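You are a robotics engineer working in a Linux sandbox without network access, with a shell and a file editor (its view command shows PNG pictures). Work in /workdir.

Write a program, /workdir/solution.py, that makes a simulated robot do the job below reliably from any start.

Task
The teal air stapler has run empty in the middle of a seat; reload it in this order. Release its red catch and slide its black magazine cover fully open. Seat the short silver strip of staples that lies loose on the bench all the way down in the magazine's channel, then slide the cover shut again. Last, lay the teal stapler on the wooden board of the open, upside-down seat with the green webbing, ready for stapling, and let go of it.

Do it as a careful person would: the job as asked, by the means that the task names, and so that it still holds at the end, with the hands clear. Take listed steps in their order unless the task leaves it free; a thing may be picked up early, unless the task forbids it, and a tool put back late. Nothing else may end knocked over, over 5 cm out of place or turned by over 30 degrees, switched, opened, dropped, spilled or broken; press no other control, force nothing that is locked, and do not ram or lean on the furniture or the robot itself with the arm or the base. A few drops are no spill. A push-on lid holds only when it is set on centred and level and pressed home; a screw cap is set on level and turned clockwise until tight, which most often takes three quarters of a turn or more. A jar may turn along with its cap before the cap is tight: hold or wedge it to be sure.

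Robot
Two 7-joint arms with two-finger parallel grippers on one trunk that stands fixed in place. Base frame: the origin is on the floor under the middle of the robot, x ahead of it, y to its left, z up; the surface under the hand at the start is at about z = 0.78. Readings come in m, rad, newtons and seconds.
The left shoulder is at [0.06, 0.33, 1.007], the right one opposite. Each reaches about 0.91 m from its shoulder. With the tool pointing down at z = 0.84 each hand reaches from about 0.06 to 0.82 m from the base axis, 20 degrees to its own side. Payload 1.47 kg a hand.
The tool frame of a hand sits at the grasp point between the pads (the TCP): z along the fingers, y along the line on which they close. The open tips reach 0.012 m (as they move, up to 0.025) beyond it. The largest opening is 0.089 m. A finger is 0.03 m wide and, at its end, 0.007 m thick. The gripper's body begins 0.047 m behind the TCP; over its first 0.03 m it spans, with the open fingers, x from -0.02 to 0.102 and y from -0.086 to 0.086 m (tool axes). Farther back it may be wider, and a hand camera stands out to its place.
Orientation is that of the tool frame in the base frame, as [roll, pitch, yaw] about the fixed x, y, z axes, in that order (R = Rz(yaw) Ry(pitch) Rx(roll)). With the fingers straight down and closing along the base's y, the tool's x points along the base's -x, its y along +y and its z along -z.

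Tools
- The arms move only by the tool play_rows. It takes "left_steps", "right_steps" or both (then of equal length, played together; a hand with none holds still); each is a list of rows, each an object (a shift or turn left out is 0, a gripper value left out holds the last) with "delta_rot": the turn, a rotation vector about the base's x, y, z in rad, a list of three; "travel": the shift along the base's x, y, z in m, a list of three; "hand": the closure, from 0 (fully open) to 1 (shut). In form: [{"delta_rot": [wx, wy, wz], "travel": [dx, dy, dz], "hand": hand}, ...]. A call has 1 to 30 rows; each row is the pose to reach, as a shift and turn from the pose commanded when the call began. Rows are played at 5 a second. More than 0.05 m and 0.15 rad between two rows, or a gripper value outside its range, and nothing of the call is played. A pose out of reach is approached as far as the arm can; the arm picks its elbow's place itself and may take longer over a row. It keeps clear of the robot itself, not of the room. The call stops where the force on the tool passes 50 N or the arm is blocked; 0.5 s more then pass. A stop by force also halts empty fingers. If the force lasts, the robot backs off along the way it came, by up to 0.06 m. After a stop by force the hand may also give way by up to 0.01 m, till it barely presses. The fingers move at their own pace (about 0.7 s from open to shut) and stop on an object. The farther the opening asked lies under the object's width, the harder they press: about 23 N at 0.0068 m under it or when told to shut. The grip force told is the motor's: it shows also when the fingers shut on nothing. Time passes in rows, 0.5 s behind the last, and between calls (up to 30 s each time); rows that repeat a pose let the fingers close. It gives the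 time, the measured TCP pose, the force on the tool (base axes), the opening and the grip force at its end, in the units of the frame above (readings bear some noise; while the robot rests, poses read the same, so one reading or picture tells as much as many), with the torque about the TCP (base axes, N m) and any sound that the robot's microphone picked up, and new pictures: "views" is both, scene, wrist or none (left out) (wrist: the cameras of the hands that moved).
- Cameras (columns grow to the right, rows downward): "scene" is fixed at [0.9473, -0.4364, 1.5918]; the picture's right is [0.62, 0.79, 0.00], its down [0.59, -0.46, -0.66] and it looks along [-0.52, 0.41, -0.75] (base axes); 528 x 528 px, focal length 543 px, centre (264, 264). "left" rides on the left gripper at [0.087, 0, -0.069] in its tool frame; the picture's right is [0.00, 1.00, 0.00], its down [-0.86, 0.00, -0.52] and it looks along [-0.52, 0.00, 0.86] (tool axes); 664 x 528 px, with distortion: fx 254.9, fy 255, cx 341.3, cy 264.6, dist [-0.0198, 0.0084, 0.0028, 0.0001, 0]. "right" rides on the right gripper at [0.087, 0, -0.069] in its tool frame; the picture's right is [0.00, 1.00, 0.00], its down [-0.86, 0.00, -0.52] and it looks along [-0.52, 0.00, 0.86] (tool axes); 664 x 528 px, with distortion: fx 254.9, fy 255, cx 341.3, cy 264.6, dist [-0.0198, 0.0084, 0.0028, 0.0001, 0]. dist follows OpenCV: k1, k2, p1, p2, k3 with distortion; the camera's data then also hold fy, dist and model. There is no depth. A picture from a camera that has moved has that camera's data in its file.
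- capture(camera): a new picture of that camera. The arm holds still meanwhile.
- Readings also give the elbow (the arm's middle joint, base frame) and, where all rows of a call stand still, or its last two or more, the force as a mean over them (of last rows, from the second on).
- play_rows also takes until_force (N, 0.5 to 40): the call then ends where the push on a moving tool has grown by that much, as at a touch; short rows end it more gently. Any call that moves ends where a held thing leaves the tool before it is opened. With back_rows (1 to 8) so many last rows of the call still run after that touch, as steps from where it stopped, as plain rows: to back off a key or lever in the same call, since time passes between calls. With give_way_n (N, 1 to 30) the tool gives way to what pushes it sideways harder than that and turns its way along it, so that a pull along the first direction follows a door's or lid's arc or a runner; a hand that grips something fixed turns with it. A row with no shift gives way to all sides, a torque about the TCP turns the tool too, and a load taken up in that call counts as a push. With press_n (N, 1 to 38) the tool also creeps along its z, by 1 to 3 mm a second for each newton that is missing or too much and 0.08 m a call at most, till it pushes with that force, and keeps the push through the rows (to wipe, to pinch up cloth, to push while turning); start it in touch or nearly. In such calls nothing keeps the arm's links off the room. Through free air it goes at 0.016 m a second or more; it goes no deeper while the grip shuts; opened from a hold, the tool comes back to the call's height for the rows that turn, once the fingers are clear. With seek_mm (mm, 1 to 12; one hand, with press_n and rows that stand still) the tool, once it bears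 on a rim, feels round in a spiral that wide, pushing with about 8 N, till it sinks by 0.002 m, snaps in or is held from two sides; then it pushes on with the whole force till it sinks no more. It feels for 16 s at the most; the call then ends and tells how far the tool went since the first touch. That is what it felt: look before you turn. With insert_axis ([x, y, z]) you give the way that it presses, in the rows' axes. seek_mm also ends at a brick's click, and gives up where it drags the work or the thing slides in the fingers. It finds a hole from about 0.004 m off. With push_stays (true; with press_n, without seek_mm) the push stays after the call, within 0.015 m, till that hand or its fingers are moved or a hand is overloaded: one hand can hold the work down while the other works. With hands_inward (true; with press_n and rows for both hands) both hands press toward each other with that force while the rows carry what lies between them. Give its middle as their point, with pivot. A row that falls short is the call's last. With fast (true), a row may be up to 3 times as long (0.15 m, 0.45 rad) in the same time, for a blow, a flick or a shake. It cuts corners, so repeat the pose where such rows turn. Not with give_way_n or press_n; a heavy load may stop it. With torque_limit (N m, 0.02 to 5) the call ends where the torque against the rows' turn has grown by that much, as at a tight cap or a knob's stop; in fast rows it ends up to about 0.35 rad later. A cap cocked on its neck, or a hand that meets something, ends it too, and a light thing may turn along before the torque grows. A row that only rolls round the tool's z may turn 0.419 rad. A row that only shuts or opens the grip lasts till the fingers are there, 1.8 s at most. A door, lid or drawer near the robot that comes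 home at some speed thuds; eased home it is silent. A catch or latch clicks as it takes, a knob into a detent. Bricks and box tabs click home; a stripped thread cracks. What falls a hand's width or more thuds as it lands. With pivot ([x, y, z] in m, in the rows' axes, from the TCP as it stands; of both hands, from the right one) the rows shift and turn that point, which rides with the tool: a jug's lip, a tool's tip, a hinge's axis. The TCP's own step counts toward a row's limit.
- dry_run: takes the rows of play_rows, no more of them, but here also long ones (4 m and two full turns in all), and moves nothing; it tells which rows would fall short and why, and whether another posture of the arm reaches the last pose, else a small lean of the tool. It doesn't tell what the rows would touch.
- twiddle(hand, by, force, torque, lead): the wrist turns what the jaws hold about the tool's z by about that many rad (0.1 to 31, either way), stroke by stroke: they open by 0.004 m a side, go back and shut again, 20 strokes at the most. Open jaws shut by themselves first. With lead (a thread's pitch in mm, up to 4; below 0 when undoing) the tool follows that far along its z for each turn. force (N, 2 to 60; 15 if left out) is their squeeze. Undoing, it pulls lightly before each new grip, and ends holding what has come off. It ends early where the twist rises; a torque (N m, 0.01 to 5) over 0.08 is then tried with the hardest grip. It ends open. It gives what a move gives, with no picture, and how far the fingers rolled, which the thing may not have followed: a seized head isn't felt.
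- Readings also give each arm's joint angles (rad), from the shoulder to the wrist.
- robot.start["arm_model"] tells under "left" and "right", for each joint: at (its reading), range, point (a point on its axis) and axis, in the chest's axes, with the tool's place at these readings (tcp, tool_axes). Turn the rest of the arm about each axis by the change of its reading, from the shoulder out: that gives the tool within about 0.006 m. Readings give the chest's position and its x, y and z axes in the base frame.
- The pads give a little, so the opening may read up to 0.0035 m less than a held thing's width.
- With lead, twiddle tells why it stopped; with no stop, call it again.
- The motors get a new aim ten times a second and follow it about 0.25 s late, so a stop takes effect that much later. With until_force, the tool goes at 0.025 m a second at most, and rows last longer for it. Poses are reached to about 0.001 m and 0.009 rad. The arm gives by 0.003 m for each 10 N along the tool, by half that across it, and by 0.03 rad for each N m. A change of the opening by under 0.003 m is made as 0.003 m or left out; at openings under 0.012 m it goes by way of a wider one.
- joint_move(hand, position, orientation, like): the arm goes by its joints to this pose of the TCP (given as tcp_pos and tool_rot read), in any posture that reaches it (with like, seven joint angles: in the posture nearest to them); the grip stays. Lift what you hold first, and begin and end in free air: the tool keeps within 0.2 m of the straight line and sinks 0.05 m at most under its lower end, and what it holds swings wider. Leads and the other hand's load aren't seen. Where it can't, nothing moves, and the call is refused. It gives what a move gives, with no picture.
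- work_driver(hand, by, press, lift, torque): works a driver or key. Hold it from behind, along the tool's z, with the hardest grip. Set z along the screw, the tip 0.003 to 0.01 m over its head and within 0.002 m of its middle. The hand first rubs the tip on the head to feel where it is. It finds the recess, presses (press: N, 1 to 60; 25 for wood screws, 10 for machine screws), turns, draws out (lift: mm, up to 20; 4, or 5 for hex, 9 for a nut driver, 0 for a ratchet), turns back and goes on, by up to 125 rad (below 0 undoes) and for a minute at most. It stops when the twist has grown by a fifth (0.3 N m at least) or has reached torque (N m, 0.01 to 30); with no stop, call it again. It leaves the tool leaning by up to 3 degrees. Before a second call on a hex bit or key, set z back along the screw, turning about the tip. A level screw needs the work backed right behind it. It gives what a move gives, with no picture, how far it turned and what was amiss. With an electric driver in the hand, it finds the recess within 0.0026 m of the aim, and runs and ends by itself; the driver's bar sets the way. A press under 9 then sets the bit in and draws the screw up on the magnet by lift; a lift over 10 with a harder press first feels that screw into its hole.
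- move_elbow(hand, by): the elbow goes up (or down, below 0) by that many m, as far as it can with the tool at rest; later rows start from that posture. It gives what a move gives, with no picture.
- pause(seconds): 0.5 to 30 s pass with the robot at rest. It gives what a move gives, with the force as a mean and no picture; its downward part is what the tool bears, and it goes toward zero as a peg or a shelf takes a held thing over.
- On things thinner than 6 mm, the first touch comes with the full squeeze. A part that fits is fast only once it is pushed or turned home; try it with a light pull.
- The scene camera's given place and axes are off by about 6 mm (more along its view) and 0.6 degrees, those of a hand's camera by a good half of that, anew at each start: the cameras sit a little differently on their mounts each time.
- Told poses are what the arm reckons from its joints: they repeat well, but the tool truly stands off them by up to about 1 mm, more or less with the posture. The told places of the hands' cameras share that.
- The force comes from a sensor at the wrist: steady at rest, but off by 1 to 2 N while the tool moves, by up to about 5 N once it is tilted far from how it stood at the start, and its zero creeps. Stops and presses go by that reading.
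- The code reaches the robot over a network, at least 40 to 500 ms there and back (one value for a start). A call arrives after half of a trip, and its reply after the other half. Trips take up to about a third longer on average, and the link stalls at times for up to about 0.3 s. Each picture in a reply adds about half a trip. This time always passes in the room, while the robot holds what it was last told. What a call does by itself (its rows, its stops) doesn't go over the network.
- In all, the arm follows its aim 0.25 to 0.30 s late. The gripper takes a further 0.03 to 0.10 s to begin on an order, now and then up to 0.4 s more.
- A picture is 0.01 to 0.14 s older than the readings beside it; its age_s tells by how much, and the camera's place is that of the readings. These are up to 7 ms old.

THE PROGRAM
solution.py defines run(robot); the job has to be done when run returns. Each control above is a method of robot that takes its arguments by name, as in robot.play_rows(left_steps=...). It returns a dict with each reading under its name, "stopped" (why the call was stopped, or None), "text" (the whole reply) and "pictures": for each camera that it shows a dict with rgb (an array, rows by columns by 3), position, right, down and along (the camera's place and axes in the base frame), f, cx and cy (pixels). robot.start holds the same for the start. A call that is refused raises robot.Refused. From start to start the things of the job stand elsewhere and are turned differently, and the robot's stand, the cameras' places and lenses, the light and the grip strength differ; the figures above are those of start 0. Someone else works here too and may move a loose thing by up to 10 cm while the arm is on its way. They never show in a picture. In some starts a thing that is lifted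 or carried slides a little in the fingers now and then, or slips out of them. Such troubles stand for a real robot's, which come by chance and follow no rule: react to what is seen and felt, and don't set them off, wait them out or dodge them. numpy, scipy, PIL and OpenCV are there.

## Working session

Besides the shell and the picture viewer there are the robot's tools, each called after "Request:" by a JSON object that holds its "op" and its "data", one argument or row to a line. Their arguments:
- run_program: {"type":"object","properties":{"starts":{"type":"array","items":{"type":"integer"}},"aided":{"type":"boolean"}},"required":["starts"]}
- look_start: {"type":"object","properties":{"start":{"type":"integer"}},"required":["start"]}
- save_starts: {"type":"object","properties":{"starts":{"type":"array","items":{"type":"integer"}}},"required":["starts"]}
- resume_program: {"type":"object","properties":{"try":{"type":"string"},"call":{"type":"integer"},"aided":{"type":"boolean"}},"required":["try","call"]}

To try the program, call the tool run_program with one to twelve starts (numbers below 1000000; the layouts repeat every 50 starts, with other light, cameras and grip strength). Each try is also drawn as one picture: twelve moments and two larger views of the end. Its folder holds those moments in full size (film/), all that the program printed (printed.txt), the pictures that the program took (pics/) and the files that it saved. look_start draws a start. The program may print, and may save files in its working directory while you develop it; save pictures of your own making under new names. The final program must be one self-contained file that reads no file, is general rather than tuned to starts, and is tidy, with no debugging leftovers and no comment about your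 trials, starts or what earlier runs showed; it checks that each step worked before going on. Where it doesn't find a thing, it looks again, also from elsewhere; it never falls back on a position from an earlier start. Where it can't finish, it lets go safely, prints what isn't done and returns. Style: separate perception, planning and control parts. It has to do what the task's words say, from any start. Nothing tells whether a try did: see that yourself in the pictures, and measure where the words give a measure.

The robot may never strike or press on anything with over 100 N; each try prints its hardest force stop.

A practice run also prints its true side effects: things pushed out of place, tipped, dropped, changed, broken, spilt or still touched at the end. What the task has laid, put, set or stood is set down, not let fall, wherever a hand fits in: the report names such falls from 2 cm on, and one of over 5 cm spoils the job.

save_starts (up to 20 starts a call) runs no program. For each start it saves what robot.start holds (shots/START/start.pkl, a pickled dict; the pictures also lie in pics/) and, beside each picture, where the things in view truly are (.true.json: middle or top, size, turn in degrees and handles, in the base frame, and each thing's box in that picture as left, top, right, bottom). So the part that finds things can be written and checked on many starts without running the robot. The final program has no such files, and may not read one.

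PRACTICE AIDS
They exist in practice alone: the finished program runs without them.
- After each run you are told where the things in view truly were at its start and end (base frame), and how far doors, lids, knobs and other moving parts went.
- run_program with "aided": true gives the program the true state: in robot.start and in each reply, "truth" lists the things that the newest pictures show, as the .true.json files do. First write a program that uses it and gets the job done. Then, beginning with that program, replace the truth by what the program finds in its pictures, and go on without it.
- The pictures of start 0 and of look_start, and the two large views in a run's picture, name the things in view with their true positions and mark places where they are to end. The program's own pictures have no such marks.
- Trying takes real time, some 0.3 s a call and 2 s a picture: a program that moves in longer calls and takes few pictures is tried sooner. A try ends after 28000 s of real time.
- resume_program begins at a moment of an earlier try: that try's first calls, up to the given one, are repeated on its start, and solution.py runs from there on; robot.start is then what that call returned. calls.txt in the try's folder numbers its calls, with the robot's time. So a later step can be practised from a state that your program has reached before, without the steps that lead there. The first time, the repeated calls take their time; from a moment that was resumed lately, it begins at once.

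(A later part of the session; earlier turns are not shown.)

```bash
cd /workdir && cat src/p3.py
```

```text
# ======================================================================================================
# Control: arms and cameras
# ======================================================================================================

TRAVEL_Z = BENCH_Z + 0.18


class Trouble(Exception):
    """The job can't go on."""


class Link:
    """The robot's calls, with the latest readings."""

    def __init__(self, robot):
        self.robot = robot
        self.readings = dict(robot.start)

    def call(self, name, **arguments):
        try:
            reply = getattr(self.robot, name)(**arguments)
        except self.robot.Refused as refusal:
            raise Trouble(f'{name} was refused: {refusal}')
        self.readings.update(reply)
        return reply

    def scene_view(self, picture=None):
        picture = picture or self.call('capture', camera='scene')['pictures']['scene']
        return View(picture, Mount.unknown(0.006, 0.01))


class Arm:
    """One arm with its gripper and camera. Every move starts from the measured pose."""

    def __init__(self, link, side):
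        self.link, self.side = link, side
        self.mount = None
        self.stopped = None

    def _reading(self, name):
        return np.array(self.link.readings[f'{self.side}_{name}'], float)

    @property
    def pose(self):
        roll, pitch, heading = self._reading('tool_rot')
        return Pose(self._reading('tcp_pos'), heading, pitch, wrap(roll - np.pi))

    @property
    def opening(self):
        return float(self._reading('width'))

    @property
    def lift(self):
        """The upward force on the tool."""
        return self._reading('force')[2]

    def holds(self, width, tolerance=0.004):
        return abs(self.opening - width) < tolerance and self._reading('gripper_force') > 5

    def look(self, picture=None):
        """A view from the hand's camera. The first one that shows the empty fingers well calibrates it."""
        picture = picture or self.link.call('capture', camera=self.side)['pictures'][self.side]
        told = Mount.unknown(0.003, 0.006)
        if self.mount is None and self.opening > 0.03 and self._reading('gripper_force') < 5:
            self.mount = calibrate(View(picture, told, self.pose, self.opening))
        return View(picture, self.mount or told, self.pose, self.opening)

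    def _rows(self, poses):
        start, rows, last = self.pose, [], np.zeros(3)
        for pose in poses:
            turn = Rotation.from_matrix(pose.axes @ start.axes.T).as_rotvec()
            other_way = turn * (1 - 2 * np.pi / (np.linalg.norm(turn) + 1e-9))
            last = min(turn, other_way, key=lambda each: np.linalg.norm(each - last))
            rows.append({'travel': (pose.position - start.position).tolist(), 'delta_rot': last.tolist()})
        return rows

    def _steps(self, goals, step, spin):
        poses, last = [], self.pose.numbers()
        for goal in goals:
            change = goal.numbers() - last
            change[3:] = wrap(change[3:])
            count = int(np.ceil(max(np.linalg.norm(change[:3]) / step, abs(change[3:]).sum() / spin, 1e-6)))
            poses += [Pose(at[:3], *at[3:]) for at in last + np.outer(np.arange(1, count + 1) / count, change)]
            last = last + change
        return poses

    def _play(self, rows, opening=None, **options):
        if opening is not None:
            rows = [dict(row, hand=float(np.clip(1 - opening / MAX_OPENING, 0, 1))) for row in rows]
        self.stopped = self.link.call('play_rows', **{f'{self.side}_steps': rows}, **options)['stopped']

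    def at(self, goal, distance=0.008):
        pose = self.pose
        return (np.linalg.norm(pose.position - goal.position) < distance
                and Rotation.from_matrix(pose.axes @ goal.axes.T).magnitude() < 0.06)

    def move(self, *goals, opening=None, speed=0.18, spin=0.65, until_force=None):
        """Goes straight through the goals. True if it got to the last one without a stop."""
        options = {} if until_force is None else {'until_force': float(until_force)}
        poses = self._steps(goals, speed / 5, spin / 5)
        for first in range(0, len(poses), 30):
            self._play(self._rows(poses[first:first + 30]), opening, **options)
            if self.stopped or not self.at(poses[first:first + 30][-1], 0.03):
                return False
        return self.at(goals[-1])

    def settle(self, goal):
        """Moves to a pose close by and takes out what error is left."""
        for _ in range(3):
            if self.at(goal, 0.0005):
                break
            self.move(goal, speed=0.03)

    def feel(self, goal, force, speed=0.012):
        """Creeps towards a goal. True if a touch ended the move."""
        self.move(goal, speed=speed, until_force=force)
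        return bool(self.stopped)

    def set_opening(self, opening):
        self._play([{}], opening)

    def press_and_stay(self, force):
        self._play([{}] * 6, press_n=force, push_stays=True)

    def route(self, goal):
        """Way points that lead high over the bench to a goal, turning the way that the wrist allows."""
        start = self.pose
        sense = 1 if self.side == 'left' else -1
        turn = wrap(goal.heading - start.heading)
        unwinding = twist(self.side, goal) - sense * self._reading('joint angles')[6]
        if abs(turn) > 0.3:
            turn += 2 * np.pi * round((unwinding - turn) / (2 * np.pi))
        if abs(turn) < 0.3 and np.linalg.norm((goal.position - start.position)[:2]) < 0.03:
            return [goal]
        first, last = (pose.shifted(UP * max(0, TRAVEL_Z - pose.position[2])) for pose in (start, goal))
        middle = (first.numbers() + last.numbers()) / 2
        return [first, Pose(middle[:3], start.heading + turn / 2, *middle[4:]), last, goal]

    def can_follow(self, goals):
        poses = self._steps(goals, 0.5, 1.2)
        reply = self.link.call('dry_run', **{f'{self.side}_steps': self._rows(poses[:30])})
        return f'{self.side} hand would fall short' not in reply

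    def travel(self, goal, opening=None):
        """Goes to a pose in free air; where the arm's posture doesn't lead there, it takes another one."""
        if self.move(*self.route(goal), opening=opening):
            return
        if not self.stopped:
            self.rise()
            high = goal.shifted(UP * max(0, TRAVEL_Z + 0.05 - goal.position[2]))
            self.link.call('joint_move', hand=self.side, position=high.position.tolist(),
                           orientation=[wrap(np.pi + high.roll), high.pitch, wrap(high.heading)])
            if self.move(goal, opening=opening):
                return
        raise Trouble(f'the {self.side} hand did not get to {goal.position.round(3)} ({self.stopped})')

    def rise(self):
        pose = self.pose
        self.move(pose.shifted(UP * max(0, TRAVEL_Z + 0.05 - pose.position[2])))


# ======================================================================================================
# Control: the job
# ======================================================================================================

PARKED = {'left': Pose(np.array([0.42, 0.40, 1.06]), 0.0),
          'right': Pose(np.array([0.40, -0.44, 1.03]), 0.0)}
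VANTAGES = {'left': [Pose(np.array([x, y, 1.1]), -np.pi / 2) for x, y in ((0.5, 0.22), (0.55, 0.05), (0.5, 0.4))],
            'right': [Pose(np.array([x, y, 1.06]), heading) for x, y, heading in (
                (0.55, -0.3, -np.pi / 2), (0.6, -0.2, 0.0), (0.52, -0.15, np.pi / 2), (0.62, -0.4, 0.0))]}


class Job:
    def __init__(self, robot):
        self.link = Link(robot)
        self.left, self.right = Arm(self.link, 'left'), Arm(self.link, 'right')
        self.seat = self.stapler = self.strip = self.bench = None

    # Looking ------------------------------------------------------------------------------------------

    def park(self, arm):
        if not arm.at(PARKED[arm.side]):
            arm.travel(PARKED[arm.side])

    def other(self, arm):
        return self.left if arm is self.right else self.right

    def views_around(self, arms):
        """Ever more views: from where the hands are, from the scene camera, then from other places."""
        for arm in arms:
            yield arm.look()
        yield self.link.scene_view()
        for arm in arms:
            self.park(self.other(arm))
            for vantage in VANTAGES[arm.side]:
                arm.travel(vantage, opening=MAX_OPENING)
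                yield arm.look()
            self.park(arm)
        yield self.link.scene_view()

    def search(self, name, find, arms, views=()):
        for view in chain(views, self.views_around(arms)):
            found = find(view)
            if found is not None:
                return found
        raise Trouble(f'the {name} is nowhere to be seen')

    def survey(self):
        pictures = self.link.readings['pictures']
        views = [self.right.look(pictures['right']), self.left.look(pictures['left'])]
        scene = self.link.scene_view(pictures['scene'])
        seat = self.search('open seat', find_seat, [self.left], [views[1], scene])
        x, y, _ = seat.origin
        self.left.travel(Pose(np.array([min(x, 0.55), y - 0.07, 1.12]), -np.pi / 2))
        self.seat = self.search('open seat', find_seat, [self.left])
        self.park(self.left)
        self.stapler = self.search('stapler', find_stapler, [self.right, self.left], views + [scene])
        self.strip = next((strip for view in views + [scene] for strip in find_strips(view)), None)
        self.bench = BenchMap(views, self.stapler)
        for arm in (self.left, self.right):
            for vantage in VANTAGES[arm.side]:
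                if arm.mount is None:
                    arm.travel(vantage, opening=MAX_OPENING)
                    arm.look()

    def see_stapler(self, arm):
        """Updates the stapler from one picture. False if it isn't found in it."""
        view = arm.look()
        stapler = fit_stapler(view, self.stapler) or find_stapler(view, self.stapler.origin[2])
        self.stapler = stapler or self.stapler
        return stapler is not None

    def search_stapler(self, arm):
        self.stapler = self.search('stapler', lambda view: find_stapler(view) or find_stapler(view, BOARD_Z),
                                   [arm, self.other(arm)])

    def inspect(self, arm, pose_for, opening=None):
        """Looks at the stapler from a pose that is relative to it, and follows it if it has been moved."""
        for _ in range(5):
            before = self.stapler
            arm.travel(pose_for(before), opening)
            if not self.see_stapler(arm):
                self.search_stapler(arm)
            elif self.stapler.near(before, 0.012, 0.12):
                return self.stapler
        raise Trouble('the stapler does not stay in place')

    def part_state(self, arm, part):
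        """How far the cover or the catch is slid open, from the first of several views that shows it whole."""
        for along, turn in ((0.0, 0.0), (0.03, 0.0), (0.0, np.pi / 2)):
            stapler = self.inspect(arm, lambda frame: overlook(frame, frame.yaw + turn, along), opening=0.054)
            if getattr(stapler, part) is not None:
                return getattr(stapler, part)
        raise Trouble(f"the stapler's {part} can't be made out")

    # Moving the stapler -------------------------------------------------------------------------------

    def take_stapler(self, arm, grip):
        """Grips the handle. False, with the hand clear again, if the stapler isn't where it was planned for."""
        planned = self.stapler
        for pose_for in (grip.overlook, lambda frame: grip.pose(frame).backed(0.06)):
            goal = pose_for(self.stapler)
            if pose_for == grip.overlook:
                arm.travel(goal, grip.opening)
            else:
                arm.move(goal)
            if not self.see_stapler(arm):
                arm.rise()
                self.search_stapler(arm)
                return False
            if not self.stapler.near(planned, 0.03, 0.2):
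                return False
        goal = grip.pose(self.stapler)
        arm.settle(goal.backed(0.045))
        arm.feel(goal, 5, speed=0.025)
        if arm.at(goal, 0.004):
            arm.set_opening(0)
            if arm.holds(HANDLE_WIDTH):
                return True
        self.let_go_of_stapler(arm, grip)
        return False

    def let_go_of_stapler(self, arm, grip):
        arm.set_opening(grip.opening)
        arm.move(arm.pose.backed(0.045), speed=0.06)
        arm.move(arm.pose.backed(0.08))

    def set_stapler_down(self, arm, grip, frame, unloaded):
        """Lowers the stapler till the hand bears nothing, as it did at the force unloaded, and lets go."""
        goal = grip.pose(frame)
        if arm.holds(HANDLE_WIDTH) and arm.pose.position[2] > goal.position[2] + 0.045:
            arm.move(goal.shifted(UP * 0.04), speed=0.06)
        if arm.holds(HANDLE_WIDTH):
            arm.feel(goal.shifted(-UP * 0.015), np.clip(unloaded - arm.lift + 2, 4, 16), speed=0.015)
        if arm.holds(HANDLE_WIDTH):
            self.stapler = Stapler(np.r_[grip.frame(arm.pose).origin[:2], frame.origin[2]], grip.frame(arm.pose).yaw)
            self.let_go_of_stapler(arm, grip)
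        else:
            self.lost_stapler(arm)

    def lost_stapler(self, arm):
        print('The stapler slipped out of the hand.')
        arm.move(arm.pose.backed(0.05), speed=0.08)
        arm.rise()
        arm.set_opening(MAX_OPENING)
        self.search_stapler(arm)

    def shift_stapler(self, arm, grip, route):
        """Carries the stapler just over the bench through the frames of a route."""
        if not self.take_stapler(arm, grip):
            return
        unloaded, height = arm.lift, UP * (0.04 if grip.rolled else 0.008)
        arm.move(arm.pose.shifted(height), speed=0.04)
        if arm.holds(HANDLE_WIDTH):
            arm.move(*[grip.pose(frame).shifted(height) for frame in route], speed=0.09, spin=0.55)
        here = grip.frame(arm.pose)
        self.set_stapler_down(arm, grip, Frame(np.r_[here.origin[:2], BENCH_Z], here.yaw), unloaded)

    def bring_to_work_place(self):
        arm, hose_side = self.right, self.bench.hose_side
        place = plan_work_place(self.bench, self.seat, self.strip)
        for _ in range(8):
            if self.stapler.near(place, 0.015, 0.09):
                self.inspect(arm, lambda frame: overlook(frame, frame.yaw), opening=0.054)
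                if self.stapler.near(place, 0.02, 0.12):
                    return
            for grip, route in plan_shifts(self.stapler, place, turn_to_work(self.stapler, hose_side), self.seat):
                start = grip.pose(self.stapler)
                if arm.can_follow(arm.route(grip.overlook(self.stapler)) + [start] + [grip.pose(f) for f in route]):
                    self.park(self.left)
                    self.shift_stapler(arm, grip, route)
                    break
            else:
                raise Trouble("the stapler lies where the hand can't take it")
        raise Trouble("the stapler couldn't be brought to a place to work on it")

    # Catch and cover ----------------------------------------------------------------------------------

    def tip_height(self, arm):
        """How high an upright hand's finger tips are over the stapler's underside."""
        return self.stapler.to_local(arm.pose.position)[2] - tip_reach(arm.opening)

    def steady_stapler(self):
        """The left hand presses on the stapler's head, so that it stays put while the right hand works."""
        def on_head(height):
            return tips_at(self.stapler, -0.099, -0.010, height, 0, np.pi)

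        self.right.travel(overlook(self.stapler, self.stapler.yaw, along=0.13))
        self.left.travel(on_head(0.065), opening=0)
        if not self.left.feel(on_head(0.038), 3) or not self.left.at(on_head(0.046), 0.006):
            self.left.rise()
            return False
        self.left.press_and_stay(12)
        return True

    def stop_steadying(self):
        self.left.move(self.left.pose.shifted(UP * 0.02), speed=0.05)
        self.park(self.left)

    def push_knob(self, start, end):
        """Shut finger tips go down beside a knob and ease it against its stop; start and end are where they touch."""
        arm, onward = self.right, (end - start) / np.linalg.norm(end - start)

        def pose(point, beyond, height):
            return tips_at(self.stapler, *(point + beyond * onward), height, 0)

        arm.travel(pose(start, -0.005, 0.052), opening=0)
        touched = arm.feel(pose(start, -0.005, 0.028), 3)
        height = self.tip_height(arm) + 0.002
        if touched and height < KNOB_TOP - 0.003:
            arm.move(pose(start, -0.005, height))
            if not arm.feel(pose(end, -0.004, height), 10, speed=0.025):
                arm.feel(pose(end, 0.011, height), 5, speed=0.003)
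            arm.move(pose(self.stapler.to_local(arm.pose.position)[:2], -0.008, height + 0.003), speed=0.03)
        arm.move(arm.pose.shifted(UP * 0.025), speed=0.08)

    def work_part(self, part, wanted, plan_push):
        """Pushes the cover or the catch of the steadied stapler till the camera shows it where it is wanted."""
        for attempt in range(5):
            state = self.part_state(self.right, part)
            if abs(state - wanted) < 0.0012:
                return
            if attempt < 4 and self.steady_stapler():
                self.push_knob(*plan_push(state, wanted))
                self.stop_steadying()
        raise Trouble(f"the stapler's {part} stays {state / MM:.0f} mm open")

    def release_catch(self):
        self.work_part('catch', CATCH_TRAVEL, plan_catch_push)

    def open_cover(self):
        self.work_part('cover', COVER_TRAVEL, plan_cover_push)

    def shut_cover(self):
        self.work_part('cover', 0.0, plan_cover_push)

    # The strip ----------------------------------------------------------------------------------------

    def see_strip(self, guess):
        """The strip as the right camera shows it near a guess, or None."""
        view = self.right.look()
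        x, y, _ = guess.origin
        strips = find_strips(view, (x - 0.17, x + 0.17), (y - 0.17, y + 0.17))
        return next(filter(None, (fit_strip(view, strip) for strip in strips)), None)

    def close_in_on_strip(self):
        """Brings the open right hand down over the strip, looking again at each stage."""
        arm, refuted = self.right, []

        def find(view):
            return next((strip for strip in find_strips(view)
                         if not any(strip.near(other, 0.015, np.inf) for other in refuted)), None)

        for _ in range(6):
            self.strip = self.strip or self.search('strip', find, [arm, self.left])
            self.park(self.left)
            for height in (0.11, 0.025):
                guess = self.strip
                arm.travel(strip_pose(guess, height, 0.054), opening=0.054)
                self.strip = self.see_strip(guess)
                if self.strip is None:
                    refuted.append(guess)
                if self.strip is None or not self.strip.near(guess, 0.02, np.inf):
                    break
            else:
                return
        raise Trouble("the strip can't be made out from close by")

    def pick_strip(self):
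        """Takes the strip by its ends. Gives how far its middle lies beyond the TCP, or None after a miss."""
        arm = self.right
        self.close_in_on_strip()
        arm.settle(strip_pose(self.strip, 0.012, 0.054))
        touched = arm.feel(strip_pose(self.strip, -0.006, 0.054), 3, speed=0.008)
        bench = arm.pose.position[2] - tip_reach(arm.opening)
        if touched and abs(bench - BENCH_Z) < 0.003:
            arm.move(arm.pose.shifted(UP * 0.0025))
            arm.set_opening(0)
            depth = arm.pose.position[2] - bench - STRIP_SIZE[2] / 2
            if arm.holds(STRIP_SIZE[0], 0.003):
                arm.move(arm.pose.shifted(UP * 0.04), speed=0.05)
                if arm.holds(STRIP_SIZE[0], 0.003):
                    return depth
        arm.set_opening(0.054)
        arm.rise()
        return None

    def hand_over(self, depth):
        """Passes the strip from the right hand to the left. True if the left then holds it by its wide faces."""
        giver, taker = hand_over_poses(plan_hand_over(self.stapler, self.seat, self.bench), depth)
        self.right.move(giver, speed=0.1)
        if self.right.holds(STRIP_SIZE[0], 0.003):
            self.right.settle(giver)
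            self.left.travel(taker.backed(0.05), opening=0.024)
            self.left.settle(taker.backed(0.025))
            self.left.feel(taker, 3, speed=0.02)
            if self.left.at(taker, 0.003) and self.right.holds(STRIP_SIZE[0], 0.003):
                self.left.set_opening(0)
            if self.left.holds(STRIP_SIZE[2], 0.0025) or self.left.holds(STRIP_SIZE[1], 0.0025):
                self.right.set_opening(0.054)
                self.right.move(giver.backed(0.06), speed=0.06)
                self.park(self.right)
                if self.left.holds(STRIP_SIZE[1], 0.0025):
                    self.put_strip_back(self.left)
                return self.left.holds(STRIP_SIZE[2], 0.0025)
            self.left.set_opening(0.024)
            self.left.move(taker.backed(0.06), speed=0.06)
            self.park(self.left)
        self.put_strip_back(self.right)
        return False

    def put_strip_back(self, arm):
        """Lays down what the hand may still hold of the strip, right below, and lifts the hand away."""
        if arm.opening > 0.003:
            upright = Pose(arm.pose.to_base([0, 0, 0.022]) + UP * 0.022, arm.pose.heading)
            arm.move(upright, speed=0.08)
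            arm.feel(replace(upright, position=np.r_[upright.position[:2], BENCH_Z + 0.018]), 3)
        arm.set_opening(max(0.03, arm.opening + 0.014))
        arm.rise()

    def lower_into_channel(self):
        """Lowers the strip into the channel till the finger tips are just above its rim, and lets go."""
        arm = self.left
        over = channel_pose(self.stapler, CHANNEL_RIM + 0.028)
        arm.move(over.shifted(UP * 0.015), over, speed=0.1)
        for sideways in (0.0, 0.0, 0.0012, -0.0012, 0.0024, -0.0024):
            before = self.stapler
            if not arm.holds(STRIP_SIZE[2], 0.0025):
                return
            if not self.see_stapler(arm) or not self.stapler.near(before, 0.012, 0.12):
                self.inspect(arm, lambda frame: overlook(frame, frame.yaw))
                arm.move(channel_pose(self.stapler, CHANNEL_RIM + 0.028), speed=0.1)
                continue
            arm.settle(channel_pose(self.stapler, CHANNEL_RIM + 0.013, sideways))
            arm.feel(channel_pose(self.stapler, CHANNEL_RIM + 0.0005, sideways), 2.5, speed=0.006)
            if arm.at(channel_pose(self.stapler, CHANNEL_RIM + 0.0005, sideways), 0.0025):
                arm.set_opening(0.014)
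                arm.move(arm.pose.shifted(UP * 0.02), speed=0.04)
                return
            arm.move(channel_pose(self.stapler, CHANNEL_RIM + 0.028), speed=0.04)
        raise Trouble("the strip doesn't go into the channel")

    def strip_is_seated(self):
        """Looks for the strip in the channel, presses on it, and feels that it stands no higher than the rim."""
        arm = self.left
        arm.move(channel_pose(self.stapler, CHANNEL_RIM + 0.06, along=-0.075), opening=0.03)
        view = arm.look()
        self.stapler = fit_stapler(view, self.stapler) or self.stapler
        along = strip_in_channel(view, self.stapler)
        if along is None:
            return False
        along = np.clip(along, -0.065, -0.035)
        arm.move(channel_pose(self.stapler, CHANNEL_RIM + 0.015, along=along), opening=0, speed=0.06)
        arm.feel(channel_pose(self.stapler, CHANNEL_RIM - 0.005, along=along), 6, speed=0.008)
        height = self.tip_height(arm)
        arm.move(arm.pose.shifted(UP * 0.03), speed=0.06)
        return height < CHANNEL_RIM + 0.002

    def load_strip(self):
        self.right.mount = self.stapler.fit.mount
        for _ in range(6):
            depth = self.pick_strip()
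            if depth is not None and self.hand_over(depth):
                self.lower_into_channel()
                seated = self.strip_is_seated()
                self.park(self.left)
                if seated:
                    return
            print('The strip is not in the channel yet; looking for it again.')
            self.strip = None
        raise Trouble("the strip couldn't be brought into the channel")

    # Onto the seat ------------------------------------------------------------------------------------

    def carry_to_board(self, rest):
        arm, grip = self.left, HandleGrip(0.0)
        if not self.take_stapler(arm, grip):
            return
        start, unloaded = self.stapler, arm.lift
        arm.move(arm.pose.shifted(UP * 0.04), speed=0.04)
        clear = SEAT_RIM_Z + 0.04
        if arm.holds(HANDLE_WIDTH):
            arm.move(grip.pose(Frame(np.r_[start.origin[:2], clear], start.yaw)), speed=0.08)
        if not arm.holds(HANDLE_WIDTH) or droop_in_hand(arm.look(), grip.frame(arm.pose)) > np.radians(20):
            self.set_stapler_down(arm, grip, start, unloaded)
        elif arm.move(grip.pose(Frame(np.r_[rest.origin[:2], clear], rest.yaw)), speed=0.12, spin=0.4):
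            self.set_stapler_down(arm, grip, rest, unloaded)
        elif arm.holds(HANDLE_WIDTH):
            arm.move(grip.pose(Frame(np.r_[start.origin[:2], clear], start.yaw)), speed=0.1, spin=0.4)
            self.set_stapler_down(arm, grip, start, unloaded)
        else:
            self.lost_stapler(arm)

    def lay_on_board(self):
        self.park(self.right)
        rest = plan_rest_on_board(self.seat)
        for _ in range(5):
            self.carry_to_board(rest)
            if self.stapler.origin[2] > BENCH_Z + 0.03:
                self.inspect(self.left, HandleGrip(0.0).overlook)
                if self.stapler.near(rest, 0.03, 0.25):
                    self.park(self.left)
                    return
        raise Trouble("the stapler couldn't be laid on the board")

    def give_up(self):
        """Sets down whatever is held, right where it is, and lifts both hands clear."""
        for arm in (self.left, self.right):
            try:
                if arm.opening > 0.003 and arm.holds(arm.opening):
                    arm.feel(arm.pose.shifted(UP * (BENCH_Z + 0.015 - arm.pose.position[2])), 12, speed=0.02)
                    arm.set_opening(arm.opening + 0.011)
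                arm.move(arm.pose.backed(0.05), speed=0.06)
                arm.rise()
            except Trouble as trouble:
                print(f'The {arm.side} hand could not be withdrawn: {trouble}.')


def run(robot):
    job = Job(robot)
    steps = [('find the things', job.survey),
             ('put the stapler where both hands reach it', job.bring_to_work_place),
             ('release the catch', job.release_catch),
             ('open the cover', job.open_cover),
             ('seat the strip', job.load_strip),
             ('shut the cover', job.shut_cover),
             ('lay the stapler on the board', job.lay_on_board)]
    for index, (name, step) in enumerate(steps):
        try:
            step()
        except Trouble as trouble:
            job.give_up()
            print(f'Stopped: {trouble}. Not done: {"; ".join(name for name, _ in steps[index:])}.')
            return
        print(f'Done: {name}.')
```

```bash
cd /workdir && cat dev/dbg.py && cat dev/tr.py && cat dev/x_caps.py && cat dev/t4.py && cat dev/t6.py && cat dev/ds.py && cat dev/mont.py && ls dev && ls && rm -f src/p1a.py
```

```text
# ---- development trace
import sys as _sys, pickle as _pk
_T={}
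_log=open('trace.txt','w')
def _w(*a): print(*a,file=_log,flush=True)
_call=Link.call
def _traced(self,name,**kw):
    r=_call(self,name,**kw)
    for t in r.get('truth') or []: _T[t['name']]=t
    f=_sys._getframe(1); names=[]
    while f:
        if isinstance(f.f_locals.get('self'),Job): names.append(f.f_code.co_name)
        f=f.f_back
    R=self.readings; side='left' if ('left_steps' in kw or kw.get('camera')=='left' or kw.get('hand')=='left') else 'right'
    if name=='dry_run': _w('   dry',r['text'][:200]); return r
    rot=R[side+'_tool_rot']
    extra=[l[:130] for l in r['text'].split('\n') if not l.startswith(('left_','right_','chest','time','stopped','left joints','right joints','truth','pictures')) and name!='capture']
    _w('%6.1f'%R['time_s'],names[0] if names else '',name[:4],side[0],R[side+'_tcp_pos'],'h%.0f'%np.degrees(rot[2]),'w%.1f'%(R[side+'_width']*1000),'F',R[side+'_force'],'q',np.round(R[side+'_joint angles'],1).tolist(),(r['stopped'] or '')[:70],extra or '')
    return r
Link.call=_traced
_see=Job.see_stapler
def _see2(self,arm):
    ok=_see(self,arm); s=self.stapler; t=_T.get('air stapler')
    _w('      stapler',ok,s.origin.round(4),'%.1f'%np.degrees(s.yaw),'cover',s.cover and round(s.cover*1000,1),'catch',s.catch and round(s.catch*1000,1),s.fit and (s.fit.matched.tolist(),s.fit.in_sight.tolist()),
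       t and ('TRUE',t['centre'],t['yaw'],t['tilt'],_T['magazine cover']['now'],_T['teal stapler catch']['now']))
    return ok
Job.see_stapler=_see2
def _wrapf(name,fmt):
    f=globals()[name]
    def g(*a,**k):
        r=f(*a,**k); _w('      '+name,fmt(r)); return r
    globals()[name]=g
_fr=lambda r: r and (r.origin.round(4).tolist(),round(float(np.degrees(r.yaw)),1))
_wrapf('fit_strip',lambda r:(_fr(r),_T.get('staple strip')and(_T['staple strip']['centre'],_T['staple strip']['yaw'])))
_wrapf('plan_work_place',_fr); _wrapf('plan_rest_on_board',_fr); _wrapf('find_seat',lambda r: r and (_fr(r),r.hole.round(3),r.padded))
_wrapf('plan_hand_over',lambda r:r.round(3)); _wrapf('strip_in_channel',lambda r:(r,_T.get('staple strip'))); _wrapf('droop_in_hand',lambda r:(np.degrees(r),_T.get('air stapler',{}).get('tilt')))
_wrapf('turn_to_work',np.degrees); _wrapf('calibrate',lambda r:r and (r.offset*1000).round(1))
"""compact view of a trace: tr.py RUNGLOB [t0 t1] ; without times only the anomalies"""
import sys,glob,re,numpy as np
def short(l):
    l=re.sub(r'stopped in row (\d+) \((left|right) hand\): the force on the tool changed.*?( \[|$)',r'TOUCH\3',l)
    l=l.replace('out of reach, approached as far as the arm can','OOR').replace('np.float64','')
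    if '-q' not in sys.argv: l=re.sub(r' q \[[^]]*\]','',l)
    return l.rstrip()[:250]
args=[a for a in sys.argv[1:] if a!='-q']
for d in sorted(glob.glob('/workdir/runs/'+args[0]+'*')):
    try: L=open(d+'/trace.txt').read().split('\n')
    except Exception: continue
    print('==',d.split('/')[-1]); t=0
    for l in L:
        m=re.match(r'\s*(\d+\.\d) ',l)
        if m: t=float(m.group(1))
        if len(args)>1:
            if float(args[1])<=t<=float(args[2]) and ' capt ' not in l: print(short(l))
            continue
        if ' capt ' in l: continue
        F=re.search(r'F (\[[^]]*\])',l); big=F and np.linalg.norm(eval(F.group(1)))>15.5
        tail=l.split('] ')[-1] if m else ''
        odd=m and ("['" in l or '["' in l or ('stopped' in l and 'changed by' not in l) or ' join ' in l or big)
        if odd or 'False' in l or 'would fall' in l or 'droop' in l or 'None)' in l[:40] or 'in_channel' in l or 'turn_to' in l or 'calibrate None' in l or '(None' in l or 'find_seat None' in l: print('' if m else '@%.0f'%t,short(l)[:230])

_setop=Arm.set_opening
_feel=Arm.feel
def _snap(arm,tag):
    for a in ('left','right'):
        p=arm.link.call('capture',camera=a)['pictures'][a]
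        _pk.dump(dict(pic=p,read={k:v for k,v in arm.link.readings.items() if k!='pictures'},truth=dict(_T),mount=_J[0].left.mount if a=='left' else _J[0].right.mount),open('d_%s_%s.pkl'%(tag,a),'wb'))
_J=[]
_ho=Job.hand_over
def _ho2(self,depth):
    _J[:]=[self]; _snap(self.right,'picked')
    def feel(arm,*a,**k):
        _snap(arm,'before'); return _feel(arm,*a,**k)
    Arm.feel=feel
    r=_ho(self,depth); Arm.feel=_feel
    _snap(self.left,'taken')
    raise Trouble('enough')
Job.hand_over=_ho2
from ds import *; from mont import load,truth
import time
m=lib('p0','p1'); np.set_printoptions(linewidth=200,suppress=True,precision=1)
def err(f,t,key='centre',mod=360):
    if f is None: return '   ---   '
    d=(f.origin-t[key])[:2]*1000; return '%4.1f/%4.1f'%(np.linalg.norm(d),(np.degrees(f.yaw)-t['yaw']+mod/2)%mod-mod/2)
t0=time.time()
for s in range(30):
    st=load(s); T=truth(s); o=[]
    sh=np.array(T['board of the open seat']['top'])-[0.524,0.308,0.85]; strip={'centre':sh+[0.61,-0.34,0.783],'yaw':-28}
    for cam in ('left','right','scene'):
        v=mkview(m,st['pictures'][cam],st,cam); c=''
        if cam!='scene':
            mt=m.calibrate(v); c='c' if mt else 'NOCAL'
            v=mkview(m,st['pictures'][cam],st,cam,mt)
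        a=m.find_stapler(v); ss=m.find_strips(v); se=m.find_seat(v)
        o.append('%s st %s %s sp%d %s se %s %s'%(c,err(a,T['air stapler']),'%.2f'%a.score if a else '    ',len(ss),err(ss[0] if ss else None,strip,mod=180),err(se,T['board of the open seat'],'top',90),len(se.bare) if se else ' '))
    print('%2d'%s,' | '.join(o))
print(time.time()-t0)
from ds import *; from mont import load,truth
import time
m=lib('p0','p1','p2'); np.set_printoptions(linewidth=200,suppress=True,precision=2); ims=[]
for s in range(30):
    st=load(s); T=truth(s); sh=np.array(T['board of the open seat']['top'])-[0.524,0.308,0.85]
    V=[mkview(m,st['pictures'][c],st,c,None if c=='scene' else m.calibrate(mkview(m,st['pictures'][c],st,c))) for c in ('right','left','scene')]
    a=next(filter(None,map(m.find_stapler,V))); S=[m.find_strips(v) for v in V]; strip=[x for l in S for x in l][0]
    seat=m.Seat(sh+[0.522,0.306,0.85],np.radians(59.7),np.array([0.121,0.1065]),(0,))
    t0=time.time(); b=m.BenchMap(V[:2],a); p=m.plan_work_place(b,seat,strip); H=m.plan_hand_over(p,seat,b); turn=m.turn_to_work(a,b.hose_side); W=m.plan_shifts(a,p,turn,seat)
    print(s,sh[:2],[len(l) for l in S],'%.0f'%(np.linalg.norm(strip.origin-sh-[0.61,-0.34,0.78])*1000),'place',p.origin[:2],'H',H[:2],'%.2f'%m.stretch('left',m.hand_over_poses(H,0.02)[1]),'yaw %.0f turn %.0f'%(np.degrees(a.yaw),np.degrees(turn)),b.hose_side,[(int(g.rolled),len(r)) for g,r in W[::2]],'%.1fs'%(time.time()-t0))
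    im=b.grid.rgb[:,:,::-1].astype(np.uint8).copy(); im[~b.surface]//=3; im[b.clutter]=(0,0,255)
    q=((p.to_base(m.box((-0.134,0.125),(-0.074,0.072),(0,)))-b.grid.corner)[:,:2]/0.004).astype(np.int32); cv2.polylines(im,[cv2.convexHull(q)],True,(0,255,255)); cv2.circle(im,tuple(((H-b.grid.corner)[:2]/0.004).astype(int)),3,(0,255,0))
    ims.append(im[::-1])
cv2.imwrite('m.png',np.vstack([np.hstack(ims[i:i+6]) for i in range(0,30,6)]))
import sys,glob,pickle,numpy as np,cv2
sys.path.insert(0,'/workdir/dev')
def lib(*parts):
    import types
    m=types.ModuleType('sol'); sys.modules['sol']=m
    exec(compile(''.join(open('/workdir/src/%s.py'%p).read() for p in parts),'sol','exec'),m.__dict__); return m
def mkview(m,pic,read,hand,mount=None):
    if hand=='scene': return m.View(pic,m.Mount.unknown(0.006,0.01))
    r,p,h=read[hand+'_tool_rot']
    return m.View(pic,mount or m.Mount.unknown(0.003,0.006),m.Pose(np.array(read[hand+'_tcp_pos']),h,p,m.wrap(r-np.pi)),read[hand+'_width'])
def dataset(m,tag,mounts={}):
    out=[]
    for f in sorted(glob.glob('/workdir/runs/014_*/d_%s_*.pkl'%tag)):
        d=pickle.load(open(f,'rb')); hand=f.split('_')[-2]
        out.append((f.split('/')[-2],hand,mkview(m,d['pic'],d['read'],hand,mounts.get((f.split('/')[-2],hand))),d['truth']))
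    return out
def draw(m,view,solids,sc=3,im=None):
    if im is None: im=cv2.resize(view.rgb[:,:,::-1].astype(np.uint8),None,fx=sc,fy=sc,interpolation=cv2.INTER_CUBIC)
    for s in solids:
        px=(view.project(s)+0.5)*sc-0.5
        cv2.polylines(im,[cv2.convexHull(np.int32(px*16))],True,(0,255,255),1,cv2.LINE_AA,4)
    return im
import pickle,sys,json,numpy as np,cv2
def load(s): return pickle.load(open(f'/workdir/shots/{s}/start.pkl','rb'))
def truth(s):
    T={}
    for c in ('scene','left','right'):
        for t in json.load(open(f'/workdir/shots/{s}/pics/000_{c}.true.json'))['things']:
            T.setdefault(t['name'],t)
    return T
if __name__=='__main__':
    cam=sys.argv[1]; ss=list(map(int,sys.argv[2:]))
    ims=[]
    for s in ss:
        im=load(s)['pictures'][cam]['rgb'][:,:,::-1].copy()
        cv2.putText(im,str(s),(5,25),0,0.9,(0,255,255),2); ims.append(im)
    n=3
    while len(ims)%n: ims.append(ims[0]*0)
    cv2.imwrite('/workdir/dev/m.png',np.vstack([np.hstack(ims[i:i+n]) for i in range(0,len(ims),n)]))
ba.pkl
ba.py
cl.py
crop.py
cs.py
dbg.py
ds.py
e1.py
e10.py
e11.py
e2.py
e3.py
e4.py
e5.py
e6.py
e7.py
e8.py
e9.py
geo.py
kin.py
lib.py
lib2.py
m.png
m2.png
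mont.py
moved.py
t1.py
t2.py
t3.py
t4.py
t5.py
t6.py
tr.py
v1
v1_dbg.py
x_caps.py
build.sh
dev
pics
runs
shots
solution.py
src
start0
```

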